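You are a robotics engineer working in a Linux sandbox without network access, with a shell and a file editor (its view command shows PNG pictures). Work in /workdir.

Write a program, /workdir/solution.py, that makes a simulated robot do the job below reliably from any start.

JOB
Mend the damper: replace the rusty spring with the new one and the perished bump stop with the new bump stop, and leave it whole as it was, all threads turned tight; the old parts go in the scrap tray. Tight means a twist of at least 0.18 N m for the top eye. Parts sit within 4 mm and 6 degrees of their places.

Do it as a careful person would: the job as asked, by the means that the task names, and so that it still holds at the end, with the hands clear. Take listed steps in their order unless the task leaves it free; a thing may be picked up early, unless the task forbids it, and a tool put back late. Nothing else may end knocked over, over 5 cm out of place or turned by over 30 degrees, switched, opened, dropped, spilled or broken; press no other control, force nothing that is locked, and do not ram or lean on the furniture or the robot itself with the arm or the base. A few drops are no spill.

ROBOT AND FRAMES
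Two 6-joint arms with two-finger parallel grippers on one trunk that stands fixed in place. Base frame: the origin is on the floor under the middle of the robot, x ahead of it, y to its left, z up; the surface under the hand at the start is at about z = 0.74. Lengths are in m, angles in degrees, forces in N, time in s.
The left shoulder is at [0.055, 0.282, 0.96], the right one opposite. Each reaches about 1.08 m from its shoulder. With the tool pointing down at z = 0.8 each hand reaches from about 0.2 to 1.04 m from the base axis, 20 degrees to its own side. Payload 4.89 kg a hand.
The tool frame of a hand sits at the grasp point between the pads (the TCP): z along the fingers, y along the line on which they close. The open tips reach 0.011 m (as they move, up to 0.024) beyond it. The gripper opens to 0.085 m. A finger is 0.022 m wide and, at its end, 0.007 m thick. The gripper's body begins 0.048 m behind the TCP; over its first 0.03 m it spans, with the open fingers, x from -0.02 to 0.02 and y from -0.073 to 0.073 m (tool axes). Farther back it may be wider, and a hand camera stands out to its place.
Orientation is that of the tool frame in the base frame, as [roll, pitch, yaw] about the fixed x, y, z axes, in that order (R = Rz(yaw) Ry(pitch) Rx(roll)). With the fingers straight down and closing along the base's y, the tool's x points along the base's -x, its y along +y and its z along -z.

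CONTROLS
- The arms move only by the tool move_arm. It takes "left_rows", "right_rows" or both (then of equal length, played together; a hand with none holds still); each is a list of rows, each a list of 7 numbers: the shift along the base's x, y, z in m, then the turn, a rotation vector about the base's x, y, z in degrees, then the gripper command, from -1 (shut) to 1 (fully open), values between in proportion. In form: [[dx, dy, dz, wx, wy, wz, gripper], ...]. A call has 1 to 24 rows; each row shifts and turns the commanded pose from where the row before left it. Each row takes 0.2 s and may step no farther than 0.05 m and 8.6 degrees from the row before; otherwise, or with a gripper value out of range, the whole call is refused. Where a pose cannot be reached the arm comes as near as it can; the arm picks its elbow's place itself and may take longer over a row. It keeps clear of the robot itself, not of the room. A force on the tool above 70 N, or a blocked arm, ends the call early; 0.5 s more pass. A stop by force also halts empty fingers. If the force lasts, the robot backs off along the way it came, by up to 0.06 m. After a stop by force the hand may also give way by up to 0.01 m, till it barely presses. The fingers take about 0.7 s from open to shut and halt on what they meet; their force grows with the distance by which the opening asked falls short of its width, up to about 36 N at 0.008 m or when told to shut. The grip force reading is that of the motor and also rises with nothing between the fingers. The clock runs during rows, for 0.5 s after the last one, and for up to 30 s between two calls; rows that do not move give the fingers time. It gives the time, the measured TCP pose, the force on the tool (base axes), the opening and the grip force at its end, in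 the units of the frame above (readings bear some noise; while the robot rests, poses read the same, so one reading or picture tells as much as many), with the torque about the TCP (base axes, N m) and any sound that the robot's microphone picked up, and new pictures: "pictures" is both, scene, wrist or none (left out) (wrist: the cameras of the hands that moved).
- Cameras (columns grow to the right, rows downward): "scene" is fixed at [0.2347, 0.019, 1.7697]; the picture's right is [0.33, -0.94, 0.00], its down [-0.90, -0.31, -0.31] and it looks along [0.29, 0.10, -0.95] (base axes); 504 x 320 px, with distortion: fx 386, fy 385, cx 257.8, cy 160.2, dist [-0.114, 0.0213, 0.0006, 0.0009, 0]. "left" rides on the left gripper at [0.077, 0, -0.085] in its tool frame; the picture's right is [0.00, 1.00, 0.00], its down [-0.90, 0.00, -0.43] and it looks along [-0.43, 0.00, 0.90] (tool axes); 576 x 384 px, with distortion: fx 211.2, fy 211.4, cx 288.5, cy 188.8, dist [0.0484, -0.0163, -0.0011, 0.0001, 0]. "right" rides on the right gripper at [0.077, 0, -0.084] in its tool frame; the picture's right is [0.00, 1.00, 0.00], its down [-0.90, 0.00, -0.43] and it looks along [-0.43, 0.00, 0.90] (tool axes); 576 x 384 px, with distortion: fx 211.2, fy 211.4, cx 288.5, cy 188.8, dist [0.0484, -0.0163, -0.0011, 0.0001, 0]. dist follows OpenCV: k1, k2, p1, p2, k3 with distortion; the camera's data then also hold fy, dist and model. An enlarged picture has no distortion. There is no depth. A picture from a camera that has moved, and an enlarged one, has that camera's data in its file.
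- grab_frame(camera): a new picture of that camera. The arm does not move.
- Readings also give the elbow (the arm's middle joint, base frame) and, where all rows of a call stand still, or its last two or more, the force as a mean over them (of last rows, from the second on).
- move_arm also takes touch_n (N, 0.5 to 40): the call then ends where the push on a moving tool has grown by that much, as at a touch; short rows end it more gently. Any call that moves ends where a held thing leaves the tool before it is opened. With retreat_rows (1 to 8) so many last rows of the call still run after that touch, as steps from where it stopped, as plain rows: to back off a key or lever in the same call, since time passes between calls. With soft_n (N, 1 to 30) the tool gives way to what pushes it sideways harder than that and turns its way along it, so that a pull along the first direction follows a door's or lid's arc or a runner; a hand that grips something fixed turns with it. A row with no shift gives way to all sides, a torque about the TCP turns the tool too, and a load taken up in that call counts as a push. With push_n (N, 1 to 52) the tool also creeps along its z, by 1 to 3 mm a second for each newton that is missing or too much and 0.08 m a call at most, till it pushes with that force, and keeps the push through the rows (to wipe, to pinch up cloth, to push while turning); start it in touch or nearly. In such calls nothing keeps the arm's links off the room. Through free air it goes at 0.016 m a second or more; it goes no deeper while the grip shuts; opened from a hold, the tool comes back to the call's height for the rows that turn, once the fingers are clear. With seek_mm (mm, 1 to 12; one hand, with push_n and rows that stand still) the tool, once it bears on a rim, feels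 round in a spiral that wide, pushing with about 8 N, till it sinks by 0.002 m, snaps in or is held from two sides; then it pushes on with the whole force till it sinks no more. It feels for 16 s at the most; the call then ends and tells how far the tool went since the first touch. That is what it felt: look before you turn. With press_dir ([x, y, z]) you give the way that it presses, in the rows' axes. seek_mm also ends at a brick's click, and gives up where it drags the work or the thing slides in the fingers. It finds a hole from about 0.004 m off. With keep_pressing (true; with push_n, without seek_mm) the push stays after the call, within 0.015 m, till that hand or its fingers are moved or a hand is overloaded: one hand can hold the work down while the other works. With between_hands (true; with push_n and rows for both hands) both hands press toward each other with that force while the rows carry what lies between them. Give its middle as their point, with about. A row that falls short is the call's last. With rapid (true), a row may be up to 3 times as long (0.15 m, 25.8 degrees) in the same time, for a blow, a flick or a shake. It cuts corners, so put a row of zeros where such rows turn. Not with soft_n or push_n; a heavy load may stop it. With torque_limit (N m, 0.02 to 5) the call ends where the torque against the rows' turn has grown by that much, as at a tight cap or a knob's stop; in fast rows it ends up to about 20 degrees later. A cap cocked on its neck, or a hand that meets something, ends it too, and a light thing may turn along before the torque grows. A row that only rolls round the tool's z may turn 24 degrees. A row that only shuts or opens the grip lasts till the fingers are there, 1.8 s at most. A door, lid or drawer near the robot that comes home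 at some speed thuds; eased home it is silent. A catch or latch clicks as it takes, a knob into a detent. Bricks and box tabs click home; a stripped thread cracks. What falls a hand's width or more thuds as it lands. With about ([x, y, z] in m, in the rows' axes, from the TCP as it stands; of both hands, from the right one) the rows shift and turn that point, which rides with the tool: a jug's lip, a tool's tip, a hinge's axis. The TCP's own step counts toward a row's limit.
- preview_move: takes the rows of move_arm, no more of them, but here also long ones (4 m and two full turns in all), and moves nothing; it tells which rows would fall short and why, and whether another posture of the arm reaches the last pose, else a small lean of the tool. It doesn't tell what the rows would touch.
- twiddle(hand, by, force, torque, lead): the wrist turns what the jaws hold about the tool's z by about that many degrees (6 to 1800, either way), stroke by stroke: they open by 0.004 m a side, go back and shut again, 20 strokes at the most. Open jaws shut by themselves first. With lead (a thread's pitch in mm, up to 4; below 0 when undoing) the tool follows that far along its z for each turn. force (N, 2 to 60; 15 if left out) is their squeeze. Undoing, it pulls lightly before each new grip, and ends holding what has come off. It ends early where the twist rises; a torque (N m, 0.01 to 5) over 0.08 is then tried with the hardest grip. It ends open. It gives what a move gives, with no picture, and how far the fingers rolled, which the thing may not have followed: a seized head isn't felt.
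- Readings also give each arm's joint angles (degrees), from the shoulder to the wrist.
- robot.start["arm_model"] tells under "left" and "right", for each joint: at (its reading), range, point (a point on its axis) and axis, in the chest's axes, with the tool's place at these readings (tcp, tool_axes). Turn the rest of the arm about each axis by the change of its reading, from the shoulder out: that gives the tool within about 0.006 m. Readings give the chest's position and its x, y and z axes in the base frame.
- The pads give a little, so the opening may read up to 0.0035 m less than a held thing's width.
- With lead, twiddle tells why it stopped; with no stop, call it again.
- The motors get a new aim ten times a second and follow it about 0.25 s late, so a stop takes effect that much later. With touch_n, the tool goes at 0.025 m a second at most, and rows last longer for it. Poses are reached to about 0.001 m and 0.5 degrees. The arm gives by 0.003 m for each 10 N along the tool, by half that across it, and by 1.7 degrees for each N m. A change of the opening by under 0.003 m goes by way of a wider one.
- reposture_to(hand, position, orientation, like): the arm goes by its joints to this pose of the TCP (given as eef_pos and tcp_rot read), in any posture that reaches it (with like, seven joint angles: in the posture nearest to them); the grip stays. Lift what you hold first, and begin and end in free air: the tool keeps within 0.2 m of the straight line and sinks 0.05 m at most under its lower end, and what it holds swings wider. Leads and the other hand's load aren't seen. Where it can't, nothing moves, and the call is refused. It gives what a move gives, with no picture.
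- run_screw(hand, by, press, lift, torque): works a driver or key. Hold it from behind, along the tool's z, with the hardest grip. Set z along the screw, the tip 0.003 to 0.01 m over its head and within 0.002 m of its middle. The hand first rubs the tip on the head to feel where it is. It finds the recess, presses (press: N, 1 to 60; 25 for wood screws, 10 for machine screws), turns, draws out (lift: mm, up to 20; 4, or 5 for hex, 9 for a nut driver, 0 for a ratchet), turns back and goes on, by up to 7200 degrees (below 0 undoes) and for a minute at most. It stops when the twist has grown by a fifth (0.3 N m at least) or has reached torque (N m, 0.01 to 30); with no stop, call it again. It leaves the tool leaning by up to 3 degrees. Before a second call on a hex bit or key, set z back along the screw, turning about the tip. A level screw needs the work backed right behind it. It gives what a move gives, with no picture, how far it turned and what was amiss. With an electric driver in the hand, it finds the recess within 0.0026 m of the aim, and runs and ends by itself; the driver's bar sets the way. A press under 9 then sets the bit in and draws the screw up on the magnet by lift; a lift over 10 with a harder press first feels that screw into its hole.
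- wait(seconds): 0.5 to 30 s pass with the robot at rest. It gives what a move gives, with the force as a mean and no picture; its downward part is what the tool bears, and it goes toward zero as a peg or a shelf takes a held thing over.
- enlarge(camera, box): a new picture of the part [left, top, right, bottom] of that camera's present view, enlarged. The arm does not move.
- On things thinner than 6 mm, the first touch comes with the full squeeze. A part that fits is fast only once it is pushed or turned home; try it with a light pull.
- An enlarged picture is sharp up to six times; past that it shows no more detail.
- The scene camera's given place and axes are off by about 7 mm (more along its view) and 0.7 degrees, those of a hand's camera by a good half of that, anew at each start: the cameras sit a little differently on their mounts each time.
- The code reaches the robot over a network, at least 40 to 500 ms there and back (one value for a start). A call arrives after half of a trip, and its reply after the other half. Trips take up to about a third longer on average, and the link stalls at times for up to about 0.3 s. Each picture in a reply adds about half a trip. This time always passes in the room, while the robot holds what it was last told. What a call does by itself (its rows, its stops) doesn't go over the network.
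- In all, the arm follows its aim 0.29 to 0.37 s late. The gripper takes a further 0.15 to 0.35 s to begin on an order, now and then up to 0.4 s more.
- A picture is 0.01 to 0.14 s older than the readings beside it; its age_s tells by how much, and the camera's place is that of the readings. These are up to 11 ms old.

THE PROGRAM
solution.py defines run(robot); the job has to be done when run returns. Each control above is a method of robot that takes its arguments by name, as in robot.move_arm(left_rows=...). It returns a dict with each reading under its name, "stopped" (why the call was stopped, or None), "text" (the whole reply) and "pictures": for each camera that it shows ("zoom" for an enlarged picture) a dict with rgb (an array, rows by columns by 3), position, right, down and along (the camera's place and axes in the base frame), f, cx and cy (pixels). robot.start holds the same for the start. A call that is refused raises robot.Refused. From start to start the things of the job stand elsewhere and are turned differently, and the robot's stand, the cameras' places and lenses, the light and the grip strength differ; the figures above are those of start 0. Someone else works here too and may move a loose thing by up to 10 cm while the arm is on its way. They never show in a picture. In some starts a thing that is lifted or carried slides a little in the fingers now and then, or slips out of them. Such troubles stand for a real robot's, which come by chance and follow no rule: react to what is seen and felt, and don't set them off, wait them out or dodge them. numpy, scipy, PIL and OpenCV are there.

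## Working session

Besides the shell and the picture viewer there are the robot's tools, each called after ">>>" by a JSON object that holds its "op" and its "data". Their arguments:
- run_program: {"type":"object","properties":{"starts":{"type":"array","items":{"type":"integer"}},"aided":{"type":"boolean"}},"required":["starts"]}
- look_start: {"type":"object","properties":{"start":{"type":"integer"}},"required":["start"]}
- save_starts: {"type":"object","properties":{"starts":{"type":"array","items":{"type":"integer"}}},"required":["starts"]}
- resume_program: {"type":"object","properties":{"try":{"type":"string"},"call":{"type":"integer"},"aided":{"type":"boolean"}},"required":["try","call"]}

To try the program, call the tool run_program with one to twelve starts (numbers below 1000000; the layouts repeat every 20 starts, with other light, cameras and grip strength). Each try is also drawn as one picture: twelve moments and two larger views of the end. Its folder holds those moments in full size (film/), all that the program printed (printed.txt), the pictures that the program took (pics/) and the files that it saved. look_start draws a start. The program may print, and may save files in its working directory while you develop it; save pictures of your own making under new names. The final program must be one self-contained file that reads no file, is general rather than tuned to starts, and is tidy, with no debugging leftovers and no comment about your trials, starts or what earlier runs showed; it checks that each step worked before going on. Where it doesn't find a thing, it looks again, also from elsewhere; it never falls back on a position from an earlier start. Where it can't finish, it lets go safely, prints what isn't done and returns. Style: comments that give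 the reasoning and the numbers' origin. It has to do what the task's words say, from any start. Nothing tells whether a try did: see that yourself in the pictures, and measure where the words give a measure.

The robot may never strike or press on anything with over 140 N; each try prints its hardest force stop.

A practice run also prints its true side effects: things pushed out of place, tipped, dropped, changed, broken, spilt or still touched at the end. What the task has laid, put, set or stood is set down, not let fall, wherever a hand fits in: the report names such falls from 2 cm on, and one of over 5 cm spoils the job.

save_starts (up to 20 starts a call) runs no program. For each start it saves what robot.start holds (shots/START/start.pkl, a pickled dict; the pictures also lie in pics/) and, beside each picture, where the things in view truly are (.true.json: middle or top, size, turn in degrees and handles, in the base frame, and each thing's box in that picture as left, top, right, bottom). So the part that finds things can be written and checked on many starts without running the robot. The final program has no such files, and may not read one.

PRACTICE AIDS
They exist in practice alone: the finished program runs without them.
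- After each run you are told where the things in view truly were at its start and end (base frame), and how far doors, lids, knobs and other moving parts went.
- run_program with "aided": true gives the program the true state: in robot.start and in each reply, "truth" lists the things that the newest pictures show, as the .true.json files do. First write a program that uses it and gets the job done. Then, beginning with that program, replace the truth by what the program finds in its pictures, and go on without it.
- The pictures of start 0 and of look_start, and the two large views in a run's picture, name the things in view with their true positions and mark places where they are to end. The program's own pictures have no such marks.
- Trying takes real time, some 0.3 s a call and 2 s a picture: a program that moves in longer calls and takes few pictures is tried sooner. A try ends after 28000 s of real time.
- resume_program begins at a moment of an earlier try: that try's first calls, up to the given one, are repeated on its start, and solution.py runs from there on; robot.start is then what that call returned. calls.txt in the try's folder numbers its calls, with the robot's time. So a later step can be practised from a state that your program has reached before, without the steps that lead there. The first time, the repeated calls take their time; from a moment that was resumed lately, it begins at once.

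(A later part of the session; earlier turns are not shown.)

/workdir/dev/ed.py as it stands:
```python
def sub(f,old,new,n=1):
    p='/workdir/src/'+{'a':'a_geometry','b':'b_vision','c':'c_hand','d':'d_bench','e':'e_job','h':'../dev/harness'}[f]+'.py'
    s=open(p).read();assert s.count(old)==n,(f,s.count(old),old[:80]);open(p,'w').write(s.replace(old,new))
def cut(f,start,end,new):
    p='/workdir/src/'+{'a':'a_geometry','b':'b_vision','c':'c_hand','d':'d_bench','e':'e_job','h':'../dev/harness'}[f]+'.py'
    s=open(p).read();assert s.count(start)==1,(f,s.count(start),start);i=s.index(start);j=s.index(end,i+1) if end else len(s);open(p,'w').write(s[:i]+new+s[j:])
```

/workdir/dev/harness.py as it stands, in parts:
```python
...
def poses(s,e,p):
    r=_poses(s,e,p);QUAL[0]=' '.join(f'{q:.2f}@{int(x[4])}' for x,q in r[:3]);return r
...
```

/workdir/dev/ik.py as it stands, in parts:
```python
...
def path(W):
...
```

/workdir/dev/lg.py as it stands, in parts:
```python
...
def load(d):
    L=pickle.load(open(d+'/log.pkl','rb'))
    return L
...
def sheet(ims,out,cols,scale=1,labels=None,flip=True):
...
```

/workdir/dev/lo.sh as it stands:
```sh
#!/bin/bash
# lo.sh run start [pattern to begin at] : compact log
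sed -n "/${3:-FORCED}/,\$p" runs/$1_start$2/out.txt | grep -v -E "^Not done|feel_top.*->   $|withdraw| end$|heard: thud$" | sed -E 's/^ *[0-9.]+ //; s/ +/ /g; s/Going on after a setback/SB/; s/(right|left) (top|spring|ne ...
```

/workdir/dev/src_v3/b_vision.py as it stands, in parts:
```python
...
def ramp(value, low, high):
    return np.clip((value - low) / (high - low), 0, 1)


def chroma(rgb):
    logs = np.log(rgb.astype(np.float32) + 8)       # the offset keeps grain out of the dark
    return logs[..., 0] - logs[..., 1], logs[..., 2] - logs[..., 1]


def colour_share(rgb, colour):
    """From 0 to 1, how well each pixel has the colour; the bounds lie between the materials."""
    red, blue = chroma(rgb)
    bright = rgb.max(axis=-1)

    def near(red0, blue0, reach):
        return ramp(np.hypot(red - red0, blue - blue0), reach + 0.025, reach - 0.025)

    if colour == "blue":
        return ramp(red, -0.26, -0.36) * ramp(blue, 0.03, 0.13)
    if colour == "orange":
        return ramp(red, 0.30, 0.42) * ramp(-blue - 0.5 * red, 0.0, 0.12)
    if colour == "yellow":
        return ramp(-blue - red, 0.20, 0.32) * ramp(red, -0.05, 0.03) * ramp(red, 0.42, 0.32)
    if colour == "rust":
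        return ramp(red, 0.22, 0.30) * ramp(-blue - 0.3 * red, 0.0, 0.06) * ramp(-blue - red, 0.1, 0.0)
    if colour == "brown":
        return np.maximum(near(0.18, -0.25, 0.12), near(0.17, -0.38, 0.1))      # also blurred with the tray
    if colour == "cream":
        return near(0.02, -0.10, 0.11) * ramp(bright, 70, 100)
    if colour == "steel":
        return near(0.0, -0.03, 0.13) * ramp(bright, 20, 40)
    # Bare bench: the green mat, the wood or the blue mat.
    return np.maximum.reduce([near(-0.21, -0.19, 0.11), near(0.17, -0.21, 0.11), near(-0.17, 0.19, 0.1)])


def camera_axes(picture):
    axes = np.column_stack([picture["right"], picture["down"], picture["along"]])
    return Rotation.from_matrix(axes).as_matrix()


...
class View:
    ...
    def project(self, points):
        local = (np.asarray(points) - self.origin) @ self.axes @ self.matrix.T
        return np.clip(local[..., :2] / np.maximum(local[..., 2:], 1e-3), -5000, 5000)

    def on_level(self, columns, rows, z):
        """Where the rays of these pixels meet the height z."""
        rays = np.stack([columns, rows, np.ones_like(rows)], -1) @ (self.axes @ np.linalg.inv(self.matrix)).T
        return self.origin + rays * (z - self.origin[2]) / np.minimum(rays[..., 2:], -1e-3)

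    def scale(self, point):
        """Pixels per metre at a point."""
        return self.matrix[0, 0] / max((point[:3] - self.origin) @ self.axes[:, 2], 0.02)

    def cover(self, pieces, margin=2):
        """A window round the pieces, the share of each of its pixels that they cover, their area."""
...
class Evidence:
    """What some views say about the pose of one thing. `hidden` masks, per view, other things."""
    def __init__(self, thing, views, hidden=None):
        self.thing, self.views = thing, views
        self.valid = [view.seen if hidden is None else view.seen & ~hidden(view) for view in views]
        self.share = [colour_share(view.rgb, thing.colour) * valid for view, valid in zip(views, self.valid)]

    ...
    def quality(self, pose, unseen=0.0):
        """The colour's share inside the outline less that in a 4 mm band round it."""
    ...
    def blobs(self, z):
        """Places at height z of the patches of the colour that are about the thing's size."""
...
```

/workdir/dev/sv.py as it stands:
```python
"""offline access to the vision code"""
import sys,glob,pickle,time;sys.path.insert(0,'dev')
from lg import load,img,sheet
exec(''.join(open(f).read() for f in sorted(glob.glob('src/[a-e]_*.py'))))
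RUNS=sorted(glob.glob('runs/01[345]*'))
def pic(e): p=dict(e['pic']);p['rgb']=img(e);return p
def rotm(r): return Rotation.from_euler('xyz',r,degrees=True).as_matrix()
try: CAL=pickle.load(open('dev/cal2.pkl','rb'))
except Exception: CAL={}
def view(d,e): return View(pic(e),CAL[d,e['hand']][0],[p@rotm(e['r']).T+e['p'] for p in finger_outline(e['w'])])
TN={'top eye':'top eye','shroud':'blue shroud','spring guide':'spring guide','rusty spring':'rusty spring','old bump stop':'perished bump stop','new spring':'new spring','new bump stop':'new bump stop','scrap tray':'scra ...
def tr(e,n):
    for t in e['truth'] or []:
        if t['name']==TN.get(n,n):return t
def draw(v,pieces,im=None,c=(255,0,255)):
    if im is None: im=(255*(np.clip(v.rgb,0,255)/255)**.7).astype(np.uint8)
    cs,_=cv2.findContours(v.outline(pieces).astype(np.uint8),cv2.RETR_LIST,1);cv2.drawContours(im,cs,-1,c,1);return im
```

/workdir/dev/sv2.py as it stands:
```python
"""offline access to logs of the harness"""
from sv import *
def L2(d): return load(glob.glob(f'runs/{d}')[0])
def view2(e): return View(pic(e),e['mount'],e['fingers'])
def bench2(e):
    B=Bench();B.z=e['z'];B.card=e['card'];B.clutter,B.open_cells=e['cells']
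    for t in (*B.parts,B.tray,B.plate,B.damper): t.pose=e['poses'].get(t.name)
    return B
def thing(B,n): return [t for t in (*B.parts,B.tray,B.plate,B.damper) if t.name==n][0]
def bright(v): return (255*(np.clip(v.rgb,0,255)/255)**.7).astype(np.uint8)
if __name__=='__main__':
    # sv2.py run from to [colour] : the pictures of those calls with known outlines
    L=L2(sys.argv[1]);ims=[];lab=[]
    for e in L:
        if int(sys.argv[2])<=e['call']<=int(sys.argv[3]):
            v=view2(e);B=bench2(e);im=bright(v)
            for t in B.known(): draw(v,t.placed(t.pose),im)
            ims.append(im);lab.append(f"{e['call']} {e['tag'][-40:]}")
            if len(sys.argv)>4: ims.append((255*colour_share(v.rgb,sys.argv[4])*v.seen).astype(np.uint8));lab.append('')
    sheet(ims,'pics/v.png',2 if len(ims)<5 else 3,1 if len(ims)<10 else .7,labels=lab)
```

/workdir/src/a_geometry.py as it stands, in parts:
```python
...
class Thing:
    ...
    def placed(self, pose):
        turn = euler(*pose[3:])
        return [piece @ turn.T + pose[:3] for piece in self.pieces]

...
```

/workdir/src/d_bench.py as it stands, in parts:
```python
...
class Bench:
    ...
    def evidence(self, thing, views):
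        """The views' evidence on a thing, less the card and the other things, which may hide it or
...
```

View /workdir/pics/v.png

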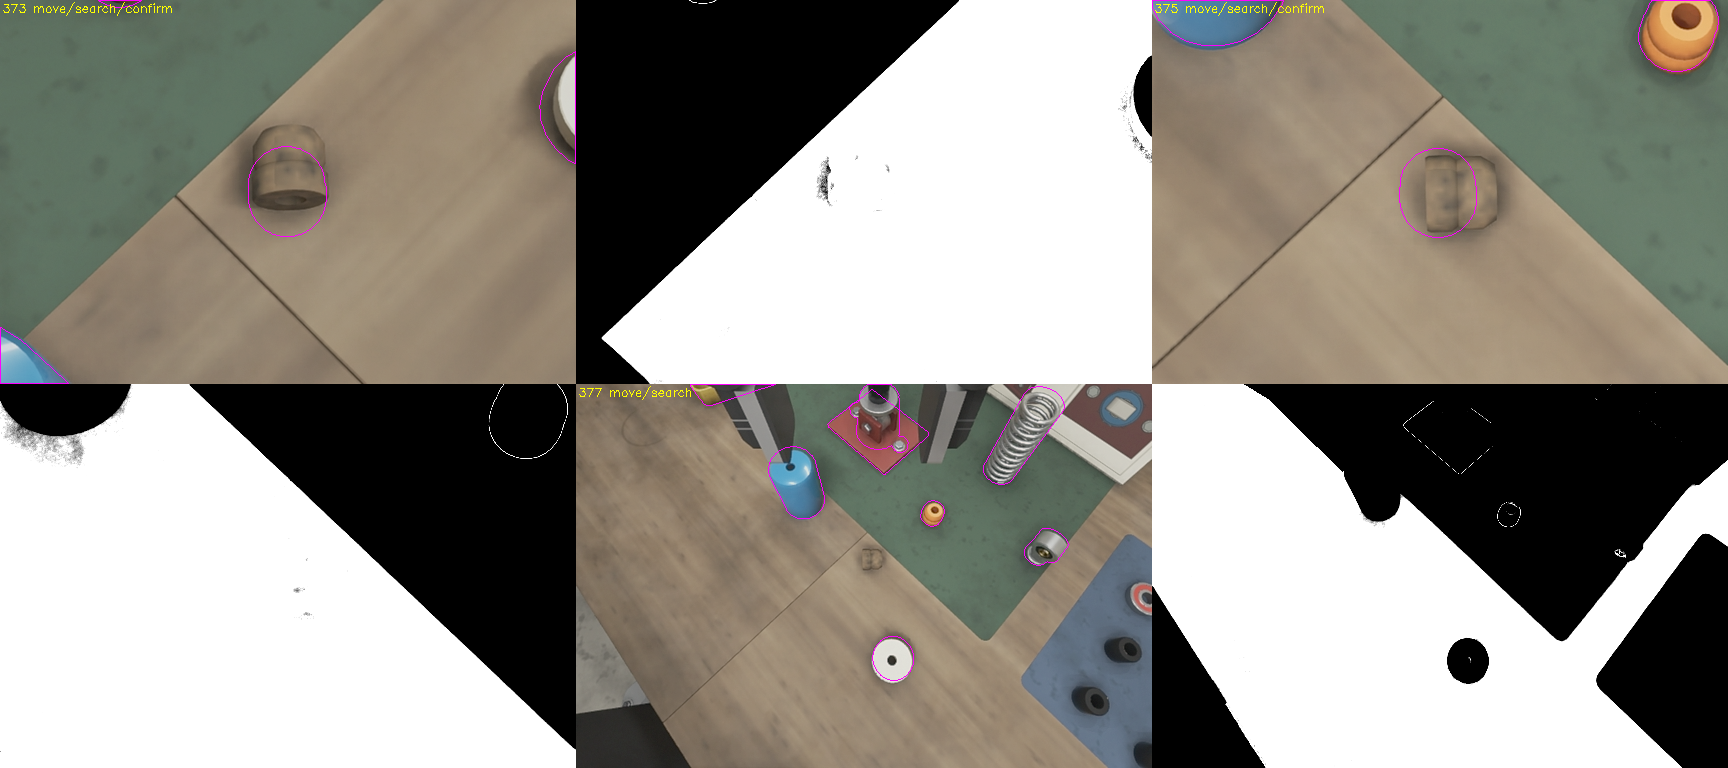

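```bash
cd /workdir && for s in 110 102 100; do echo == $s; dev/lo.sh 030 $s | grep -v -E "search .*True|recover|candidates|> move|feel_top" | cut -c1-120 | head -34; done
```

```text
== 110
#210 FORCED DROP rusty spring from [-14.3 -3.6] to [-35.8 149.4] row 1 of 4 D [ 655.9 -114.5]
SB: the rusty spring was dropped.
#234 choose left rusty spring -> G([641.1 -28.5 838. ] y45 t0 o57 d0 p1) 
#251 take left rusty spring -> w 0.0343 
#252 choose left rusty spring -> G([636.3 79.6 842. ] y7 t0 o53 d0 p1) 
#274 take left old bump stop -> w 0.0221 
#276 >> heard: thud, thud
#276 FORCED DROP old bump stop from [-3.2 -1. ] to [ 39.2 140.7] row 1 of 4 D [ 655.9 -114.5]
SB: the old bump stop was dropped.
#298 choose left old bump stop -> G([681.6 -16.2 766. ] y105 t0 o44 d0 p1) 
#309 take left old bump stop -> w 0.0201 
#310 choose left old bump stop -> G([730.6 90.9 770. ] y-83 t0 o40 d0 p1) 
#330 choose right new bump stop -> G([542.1 -71.2 766. ] y-45 t0 o44 d0 p1) 
#342 take right new bump stop -> w 0.0223 
#345 >> heard: thud, thud
#345 FORCED DROP new bump stop from [ -46.1 -154.7] to [0. 0.] row 2 of 5 D [ 655.9 -114.5]
SB: the new bump stop was dropped.
#368 choose right new bump stop -> G([829.8 -45.5 768.2] y0 t30 o56 d30 p0) 
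#376 >> the right forearm leant on something, up to 22 N | stops so far: 1 | stopped in row 5 (right hand): the arm was 
SB: the right hand met something 42 mm early.
#377 >> stops so far: 1
#378 >> stops so far: 1
#379 >> stops so far: 1
#380 >> stops so far: 1
#382 >> stops so far: 1
#384 choose right new bump stop -> G([829.9 -45.7 768.2] y-0 t30 o56 d30 p0) 
#385 >> stops so far: 1
#387 >> stops so far: 1
#388 >> stops so far: 1
#389 >> stops so far: 1
#390 >> stops so far: 1
#392 >> stops so far: 1
#393 >> the right forearm leant on something, up to 78 N | hardest press of base, trunk or arm so far: 76 N | stops so f
SB: the right hand met something 46 mm early.
== 102
#208 FORCED DROP rusty spring from [-10. -1.9] to [ 35.1 131.8] row 0 of 4 D [604.7 -65.1]
SB: the rusty spring was dropped.
#231 choose left rusty spring -> G([713.6 54.4 768.9] y47 t-15 o57 d-15 p1) 
#247 take left rusty spring -> w 0.036 
#248 choose left rusty spring -> G([548.5 74. 772.9] y15 t-15 o53 d0 p1) 
#272 take left old bump stop -> w 0.0222 
#274 >> heard: thud, thud
#274 FORCED DROP old bump stop from [-0.3 -1.4] to [13. 91.1] row 0 of 3 D [604.7 -65.1]
SB: the old bump stop was dropped.
#298 choose left old bump stop -> G([689.9 -69.9 765.8] y-147 t0 o44 d0 p1) 
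#312 take left old bump stop -> w 0.0211 
#313 choose left old bump stop -> G([618.2 93.2 769.8] y15 t0 o40 d0 p1) 
#335 choose right new bump stop -> G([ 472.5 -260. 765.9] y45 t0 o44 d0 p1) 
#350 take right new bump stop -> w 0.0203 
#353 FORCED DROP new bump stop from [ -62.7 -103.6] to [0. 0.] row 0 of 4 D [604.7 -65.1]
SB: the new bump stop was dropped.
#376 choose right new bump stop -> G([550.1 39.7 769.8] y-75 t0 o44 d0 p0) 
#391 take right new bump stop -> w 0.0217 
#392 choose right new bump stop -> G([ 409.7 -295.1 765.8] y0 t0 o40 d0 p1) 
#407 confirm right new bump stop -> False err [-1.3 -0.1 -0.1] rest [0. 0.] tilt 180 q 0.37@180 0.35@0 0.32@90 
#415 confirm right new bump stop -> False err [ 0.9 1.4 -0.1] rest [0. 0.] tilt 180 q 0.43@180 0.40@0 0.38@90 
#427 confirm right new bump stop -> False err [-0.1 1. -0.1] rest [180. 0.] tilt 180 q 0.35@180 0.34@0 0.31@90 
#435 confirm right new bump stop -> False err [ 0.4 1.1 -0.1] rest [0. 0.] tilt 180 q 0.43@180 0.40@0 0.38@90 
#444 choose right new bump stop -> G([ 406.7 -290. 768.1] y-45 t30 o44 d-60 p0) 
#460 take right new bump stop -> w 0.0214 
#463 choose right new bump stop -> G([ 451.8 -277.2 756.8] y135 t-60 o40 d0 p1) 
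#485 choose right new bump stop -> G([ 473.6 -296.8 766.6] y-45 t-45 o44 d45 p0) 
#502 take right new bump stop -> w 0.0203 
#503 choose right new bump stop -> G([ 398.5 -283.9 762.4] y-45 t45 o40 d0 p1) 
#523 choose right new bump stop -> G([ 411.2 -295. 765.9] y-45 t0 o44 d0 p1) 
#537 take right new bump stop -> w 0.0204 
#544 >> the right tool went since the first touch: [-0.0007, -0.0012, 0.0001] | stopped in row 3 (right hand): it sank a
#545 thread_on right new bump stop 90 -> -0.0000 xy [-0.4 -0.7] 
#558 choose right new spring -> G([ 494.6 -148.4 837.9] y-45 t0 o57 d0 p1) 
== 100
#202 FORCED DROP rusty spring from [-11.2 -4.5] to [-49.5 98.2] row 0 of 3 D [555.2 85.1]
SB: the rusty spring was dropped.
#226 choose left rusty spring -> G([556.3 286.8 772.9] y61 t15 o57 d15 p1) 
#238 take left rusty spring -> w 0.0359 
#239 choose left rusty spring -> G([505.5 243.6 772.9] y38 t15 o53 d0 p1) 
#262 take left old bump stop -> w 0.0218 
#264 >> heard: thud, thud, thud
#264 FORCED DROP old bump stop from [-0.6 -0.9] to [ 3.1 166.1] row 0 of 5 D [555.2 85.1]
SB: the old bump stop was dropped.
#285 choose left old bump stop -> G([611.7 284.4 769.9] y-45 t0 o44 d0 p1) 
#299 take left old bump stop -> w 0.0217 
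#300 choose left old bump stop -> G([601.2 318.8 769.9] y38 t0 o40 d0 p1) 
#319 choose right new bump stop -> G([ 585.2 -140.7 765.9] y-60 t0 o44 d0 p1) 
#332 take right new bump stop -> w 0.0212 
#335 >> heard: thud, thud
#335 FORCED DROP new bump stop from [ 23.5 -87.1] to [0. 0.] row 0 of 3 D [555.2 85.1]
SB: the new bump stop was dropped.
#358 choose right new bump stop -> G([697.1 -52. 765.8] y12 t0 o48 d0 p0) 
#369 take right new bump stop -> w 0.0203 
#370 choose right new bump stop -> G([351.2 -39.9 765.8] y90 t0 o44 d0 p1) 
#388 choose right new bump stop -> G([341.1 -38.5 768.1] y-1 t30 o44 d-60 p0) 
#401 take right new bump stop -> w 0.0204 
#402 choose right new bump stop -> G([350.2 -86.3 759.9] y150 t-60 o40 d0 p1) 
#422 choose right new bump stop -> G([366. -94.9 765.9] y45 t0 o44 d0 p1) 
#435 take right new bump stop -> w 0.0218 
#441 >> the right tool went since the first touch: [0.001, 0.0001, -0.0603] | stopped in row 3 (right hand): it sank and
#442 thread_on right new bump stop 90 -> 0.0002 xy [-0.7 1.1] 
#454 choose right new spring -> G([489.6 62.6 837.9] y-15 t0 o57 d0 p1) 
#471 take right new spring -> w 0.0353 
#474 FORCED DROP new spring from [ 27.9 -112.1] to [0. 0.] row 0 of 3 D [555.2 85.1]
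SB: the new spring was dropped.
#497 choose right new spring -> G([545.3 -41.1 768.9] y53 t15 o83 d15 p0) 
#513 MOVED new spring [0.546, -0.063, 0.757] [0.533, -0.057, 0.758] tilt 90
#513 MOVED top eye [0.519, -0.054, 0.761] [0.501, -0.044, 0.761] tilt 0
```

```bash
cd /workdir && cat > /tmp/p.py <<'EOF'
import sys;sys.path.insert(0,'dev')
from sv2 import *
# logged views in which a thing is on an awkward ground
def cases():
    for d in sorted(glob.glob('runs/0[23]*_start*')):
        try: L=load(d)
        except Exception: continue
        for e in L:
            D=e['poses'].get('damper')
            if D is None or 'search' not in e['tag']: continue
            for n in ('top eye','new spring','spring guide','old bump stop','new bump stop','rusty spring','shroud'):
                t=tr(e,n)
                if t and t['centre'][2]<.8 and t['centre'][1]-D[1]>.23 and t['centre'][0]-D[0]>-.12 and n not in('old bump stop','rusty spring'): yield d[5:],e['call'],n,(np.array(t['centre'][:2])-D[:2]).round(2).tolist()
import collections
c=collections.defaultdict(list)
for d,k,n,p in cases(): c[d,n,str(p)].append(k)
for k,v in c.items(): print(k,v[:8])
import pickle;s=pickle.load(open('shots/0/start.pkl','rb'))
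m=s['arm_model']['right'];print({k:(v if k!='joints' else None) for k,v in m.items()} if isinstance(m,dict) else m)
for j in m['joints']: print(j)
EOF
python /tmp/p.py
```

```text
{'at': [25.17, 2.85, 0.0, 86.23, 89.12, 90.0, 25.16], 'range': [[-170.0, 170.0], [-95.0, 112.0], [0.0, 0.0], [2.0, 164.0], [-66.0, 273.0], [-170.0, 170.0], [-175.0, 175.0]], 'point': [[0.06, -0.42, 0.0], [0.0013, -0.2951, 0.0], [0.0013, -0.2951, 0.0], [0.0761, -0.4047, 0.4245], [0.4309, -0.238, 0.4308], [0.3769, -0.1231, 0.4308], [0.4674, -0.0805, 0.3309]], 'axis': [[0.0, 0.0, 1.0], [-0.4252, 0.9051, 0.0], [0.0, 0.0, 0.0], [-0.4252, 0.9051, 0.0], [0.4252, -0.9051, 0.0], [-0.9051, -0.4252, -0.0007], [0.0006, 0.0002, -1.0]], 'slides': [False, False, False, False, False, False, False], 'tcp': [0.4675, -0.0805, 0.1888], 'tool_axes': [[-1.0, 0.0, -0.0006], [0.0, 1.0, 0.0002], [0.0006, 0.0002, -1.0]]}Traceback (most recent call last):
  File "/tmp/p.py", line 20, in <module>
    for j in m['joints']: print(j)
             ~^^^^^^^^^^
KeyError: 'joints'
```

```bash
cd /workdir && cat > /tmp/p.py <<'EOF'
import sys;sys.path.insert(0,'dev')
from sv2 import *
def share2(view,thing,scale):
    share=colour_share(view.rgb,thing.colour)
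    step=max(1.,5*thing.radius*scale/15)
    size=view.seen.shape[::-1]
    small=cv2.resize(np.clip(view.rgb,0,255).astype(np.uint8),None,fx=1/step,fy=1/step,interpolation=cv2.INTER_AREA)
    ground=cv2.resize(cv2.medianBlur(small,15),size).astype(np.float32)
    d=np.linalg.norm(np.log((cv2.GaussianBlur(view.rgb,(0,0),0.7)+8)/(ground+8)),axis=2)
    like=ramp(colour_share(ground,thing.colour),0,0.3)
    return share,d,share*(1-like*ramp(d,0.25,0.1))
ims=[]
for run,calls,n in (('030_start118',(373,375,377),'old bump stop'),('030_start102',(405,407,409),'new bump stop')):
    for e in L2(run):
        if e['call'] in calls:
            v=view2(e);t=thing(bench2(e),n);s,d,s2=share2(v,t,v.scale(np.array(tr(e,n)['centre'])))
            ims+=[bright(v)]+[(255*np.clip(x,0,1)*v.seen).astype(np.uint8) for x in (s,d*2,s2)]
sheet(ims,'pics/v.png',4,.6)
EOF
python /tmp/p.py
```

```text
(no output)
```

View /workdir/pics/v.png

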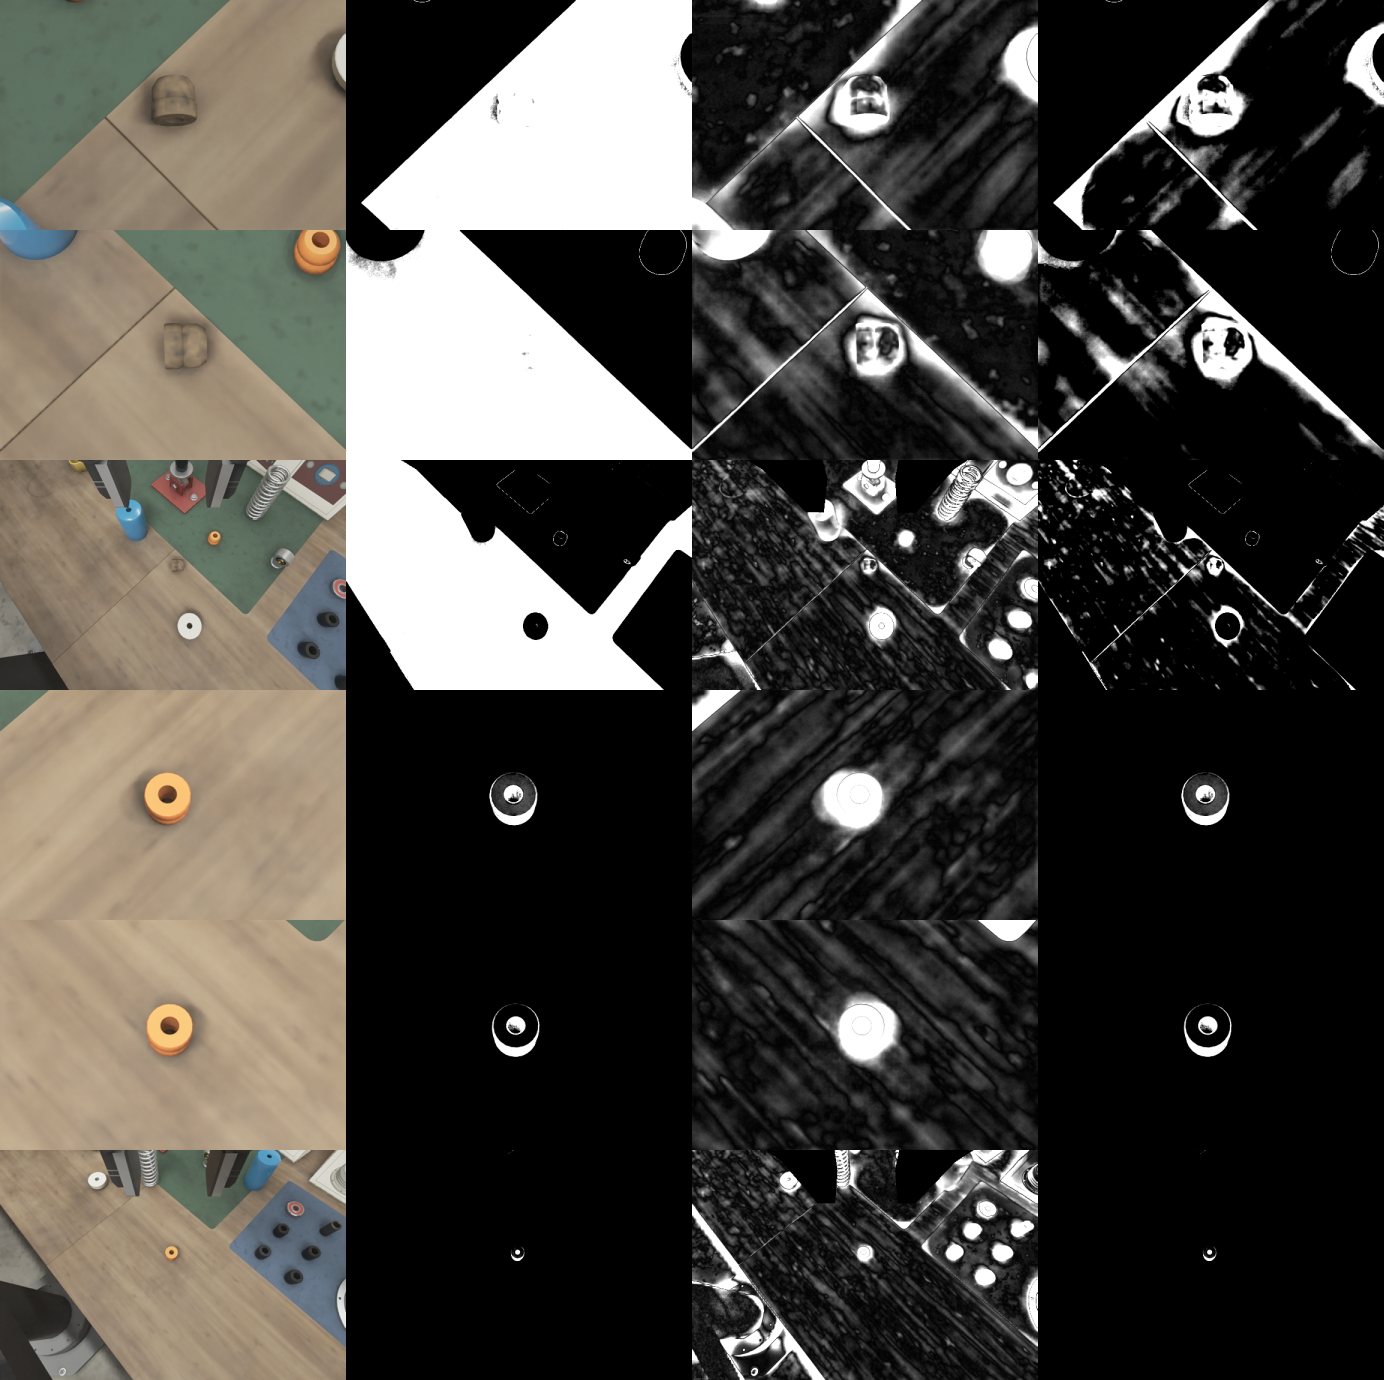

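```bash
cd /workdir && cat > /tmp/p.py <<'EOF'
import sys;sys.path.insert(0,'dev')
from sv2 import *
def share2(view,thing,scale):
    share=colour_share(view.rgb,thing.colour)*view.seen
    r=max(2,int(thing.radius*scale))
    ground=ndimage.maximum_filter(ndimage.uniform_filter(share,3*r)>0.85,4*r)
    light=np.log(view.rgb.sum(axis=2)+24)
    mean=ndimage.uniform_filter(share*light,7*r)/(ndimage.uniform_filter(share,7*r)+1e-3)
    d=ndimage.uniform_filter(np.minimum(np.abs(light-mean),.25)*share,r)
    e=ndimage.minimum_filter(ramp(d,.07,.10),max(1,int(.006*scale)))
    return share,d,np.where(ground,e,share)
ims=[]
for run,calls,n in (('030_start118',(373,375,377,379,381),'old bump stop'),):
    for e in L2(run):
        if e['call'] in calls:
            v=view2(e);t=thing(bench2(e),n);s,d,s2=share2(v,t,v.scale(np.array([.48,-.13,.75])))
            ims+=[bright(v)]+[(255*np.clip(x,0,1)*v.seen).astype(np.uint8) for x in (d*4,s2)]
sheet(ims,'pics/v.png',3,.6)
# orange and yellow statistics
for d in sorted(glob.glob('runs/02[04]_start*')+glob.glob('runs/030*')+glob.glob('runs/019*')):
    L=load(d);o=y=None
    for e in L:
        if not e['tag'].endswith('confirm'): continue
        v=view2(e);B=bench2(e)
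        for n in ('new bump stop','scrap tray'):
            t=thing(B,n)
            if t.pose is None or np.linalg.norm(v.project(t.pose[:3])-[288,192])>40: continue
            w,c,_=v.cover(t.placed(t.pose));px=v.rgb[w][(c>.99)&v.seen[w]];px=px[px[:,0]>np.percentile(px[:,0],80)];r,b=chroma(px)
            s=f'{np.median(r):.2f} {np.median(b):.2f} br {np.median(px[:,0]):.0f}'
            if n[0]=='n' and o is None: o=s+f' gain {e["mount"][6]:.2f} q {Evidence(t,[v]).quality(t.pose):.2f}'
            if n[0]=='s': y=s
    print(d[5:],o,'| tray',y)
EOF
python /tmp/p.py
```

```text
019_start10 None | tray None
019_start12 None | tray None
019_start14 None | tray None
019_start16 None | tray None
019_start5 None | tray None
019_start7 None | tray None
020_start10 0.35 -0.65 br 228 gain 0.93 q 0.71 | tray 0.15 -0.70 br 197
020_start14 None | tray None
020_start16 None | tray 0.14 -0.53 br 182
020_start5 0.44 -0.63 br 215 gain 1.06 q 0.90 | tray 0.13 -0.57 br 185
024_start103 0.45 -0.61 br 216 gain 0.96 q 0.81 | tray 0.12 -0.56 br 204
024_start104 0.41 -0.59 br 223 gain 0.87 q 0.88 | tray 0.15 -0.63 br 150
024_start106 0.47 -0.62 br 239 gain 1.06 q 0.74 | tray None
024_start108 0.34 -0.60 br 204 gain 0.92 q 0.73 | tray None
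024_start109 0.45 -0.59 br 220 gain 0.96 q 0.88 | tray 0.12 -0.57 br 162
024_start111 0.31 -0.61 br 221 gain 1.02 q 0.61 | tray 0.15 -0.69 br 184
024_start115 0.39 -0.63 br 250 gain 1.25 q 0.85 | tray 0.16 -0.70 br 161
024_start117 0.42 -0.64 br 249 gain 1.06 q 0.88 | tray 0.15 -0.57 br 203
030_start100 0.34 -0.60 br 208 gain 0.90 q 0.59 | tray None
030_start102 0.35 -0.62 br 249 gain 0.98 q 0.68 | tray None
030_start107 None | tray None
030_start110 0.29 -0.54 br 203 gain 0.90 q 0.55 | tray 0.12 -0.66 br 158
030_start118 None | tray 0.15 -0.67 br 158
030_start119 None | tray None
numpy/_core/fromnumeric.py:3860: RuntimeWarning: Mean of empty slice.
  return _methods._mean(a, axis=axis, dtype=dtype,
numpy/_core/_methods.py:144: RuntimeWarning: invalid value encountered in divide
  ret = ret.dtype.type(ret / rcount)
```

View /workdir/pics/v.png

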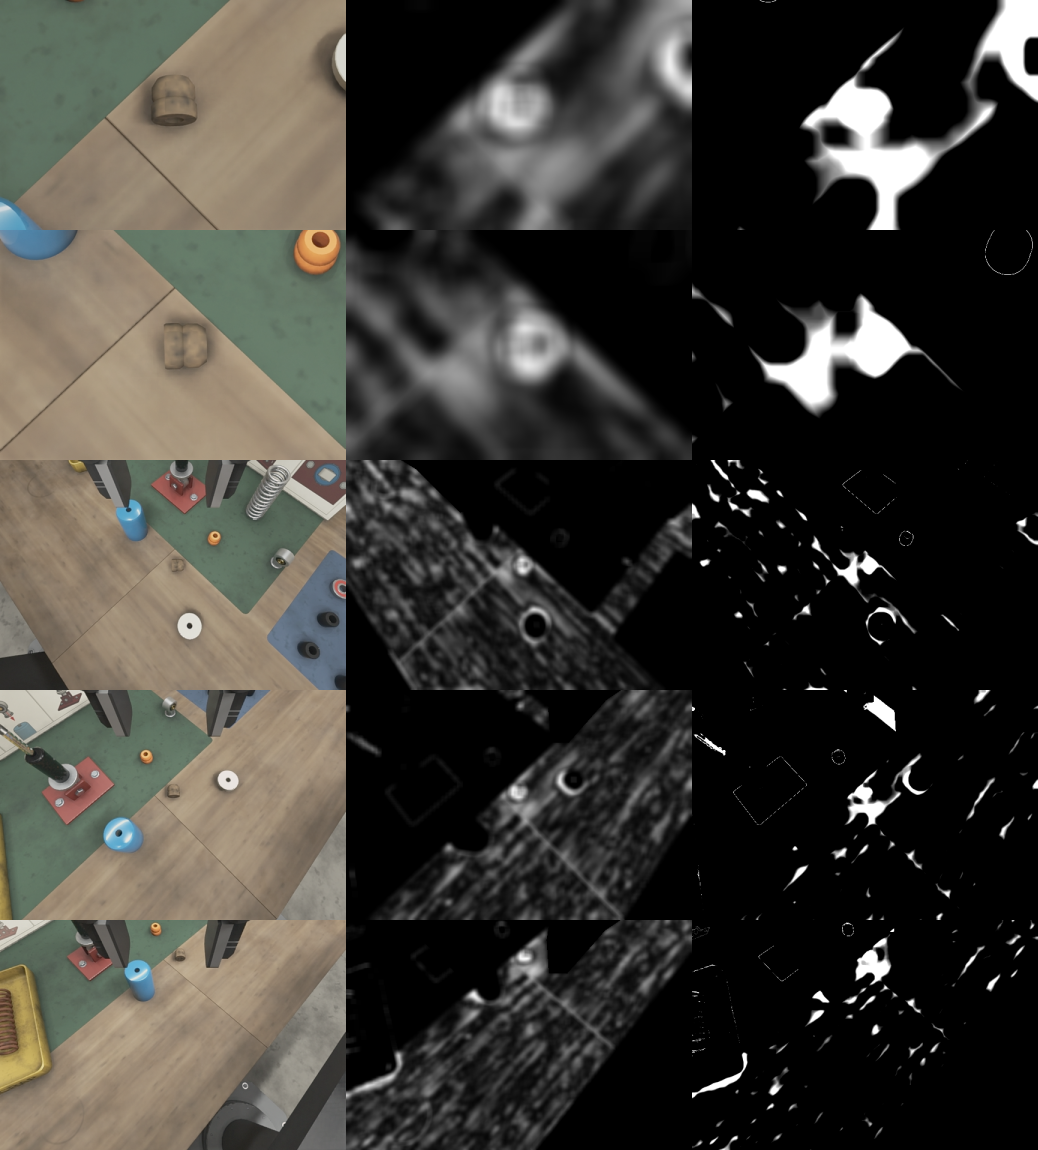

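```bash
cd /workdir && python - <<'EOF'
import sys;sys.path.insert(0,'/workdir/dev')
from ed import *
sub('b','''        return ramp(red, 0.30, 0.42) * ramp(-blue - 0.5 * red, 0.0, 0.12)
''','''        glaring = ramp(red, 0.16, 0.22) * ramp(blue, -0.38, -0.46) * ramp(bright, 150, 180)    # red is clipped
        return np.maximum(ramp(red, 0.30, 0.42) * ramp(-blue - 0.5 * red, 0.0, 0.12), glaring)
''')
sub('b','''def camera_axes(picture):''','''def thing_share(view, thing):
    """How well each pixel suits a thing. The old stop has the colour of the wood, and steel that of
    the grey mat: on such a ground only shading and shadow tell, by being a sixth darker or lighter."""
    share = colour_share(view.rgb, thing.colour) * view.seen
    if thing.colour not in ("brown", "steel"):
        return share
    size = int(thing.radius * view.scale(view.on_level(*np.divide(share.shape[::-1], 2), 0.75))) + 1
    ground = ndimage.maximum_filter(ndimage.uniform_filter(share, 4 * size) > 0.85, 5 * size)
    light = np.log(view.rgb.sum(axis=2) + 24)
    mean = ndimage.uniform_filter(share * light, 8 * size) / (ndimage.uniform_filter(share, 8 * size) + 1e-3)
    contrast = ndimage.uniform_filter(share * np.minimum(np.abs(light - mean), 0.25), size)
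    return np.where(ground, ramp(contrast, 0.14, 0.18), share)


def camera_axes(picture):''')
sub('b','[colour_share(view.rgb, thing.colour) * valid for','[thing_share(view, thing) * valid for')
EOF
cat > /tmp/p.py <<'EOF'
import sys;sys.path.insert(0,'dev')
from sv2 import *
ims=[];L=L2('030_start118');n='old bump stop'
for a,b in ((373,375),(377,379),(381,383),(386,388),(391,393)):
    es=[e for e in L if e['call'] in (a,b)];V=[view2(e) for e in es];B=bench2(es[0]);t=thing(B,n);t.pose=None;t.up=np.zeros(3)
    ev=B.evidence(t,V)
    pl=[p for p in ev.blobs(.75)]
    print(a,len(pl),[(np.round((p[:2]-[.48,-.13])*1e3).tolist(),int(p[4]),round(q,2)) for p,q in B.poses(ev,pl)[:5]])
    if a<386: ims+=[x for v,s in zip(V,ev.share) for x in (bright(v),(255*s).astype(np.uint8))]
sheet(ims,'pics/v.png',4,.55)
L=L2('030_start102');n='new bump stop'
for a,b in ((405,407),(413,415)):
    es=[e for e in L if e['call'] in (a,b)];V=[view2(e) for e in es];B=bench2(es[0]);t=thing(B,n);t.up=np.zeros(3)
    print([(int(p[4]),round(q,2)) for p,q in B.poses(B.evidence(t,V),[t.pose])[:5]])
EOF
python /tmp/p.py
```

```text
373 3 [([-42.0, -72.0], 0, 0.74), ([-44.0, -69.0], 90, 0.73), ([-43.0, -70.0], 90, 0.73), ([0.0, 2.0], 0, 0.54), ([-1.0, 4.0], 90, 0.49)]
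377 7 [([-0.0, 2.0], 0, 0.67), ([-44.0, -71.0], 0, 0.66), ([-44.0, -72.0], 90, 0.6), ([-0.0, 3.0], 90, 0.59), ([-2.0, 2.0], 90, 0.57)]
381 11 [([-3.0, 5.0], 90, 0.63), ([2.0, 127.0], 0, 0.63), ([-4.0, 4.0], 90, 0.62), ([-1.0, 4.0], 0, 0.61), ([-4.0, 4.0], 90, 0.61)]
386 3 [([-4.0, -2.0], 90, 0.69), ([-4.0, -1.0], 90, 0.69), ([-2.0, 0.0], 0, 0.68), ([-5.0, -0.0], 90, 0.67), ([227.0, -301.0], 90, 0.36)]
391 9 [([4.0, 4.0], 0, 0.82), ([4.0, 5.0], 90, 0.82), ([4.0, 5.0], 90, 0.82), ([6.0, 7.0], 90, 0.81), ([6.0, 7.0], 90, 0.81)]
[(180, 0.91), (0, 0.8), (90, 0.79), (90, 0.79), (90, 0.78)]
[(180, 0.92), (0, 0.8), (90, 0.8), (90, 0.8), (90, 0.78)]
```

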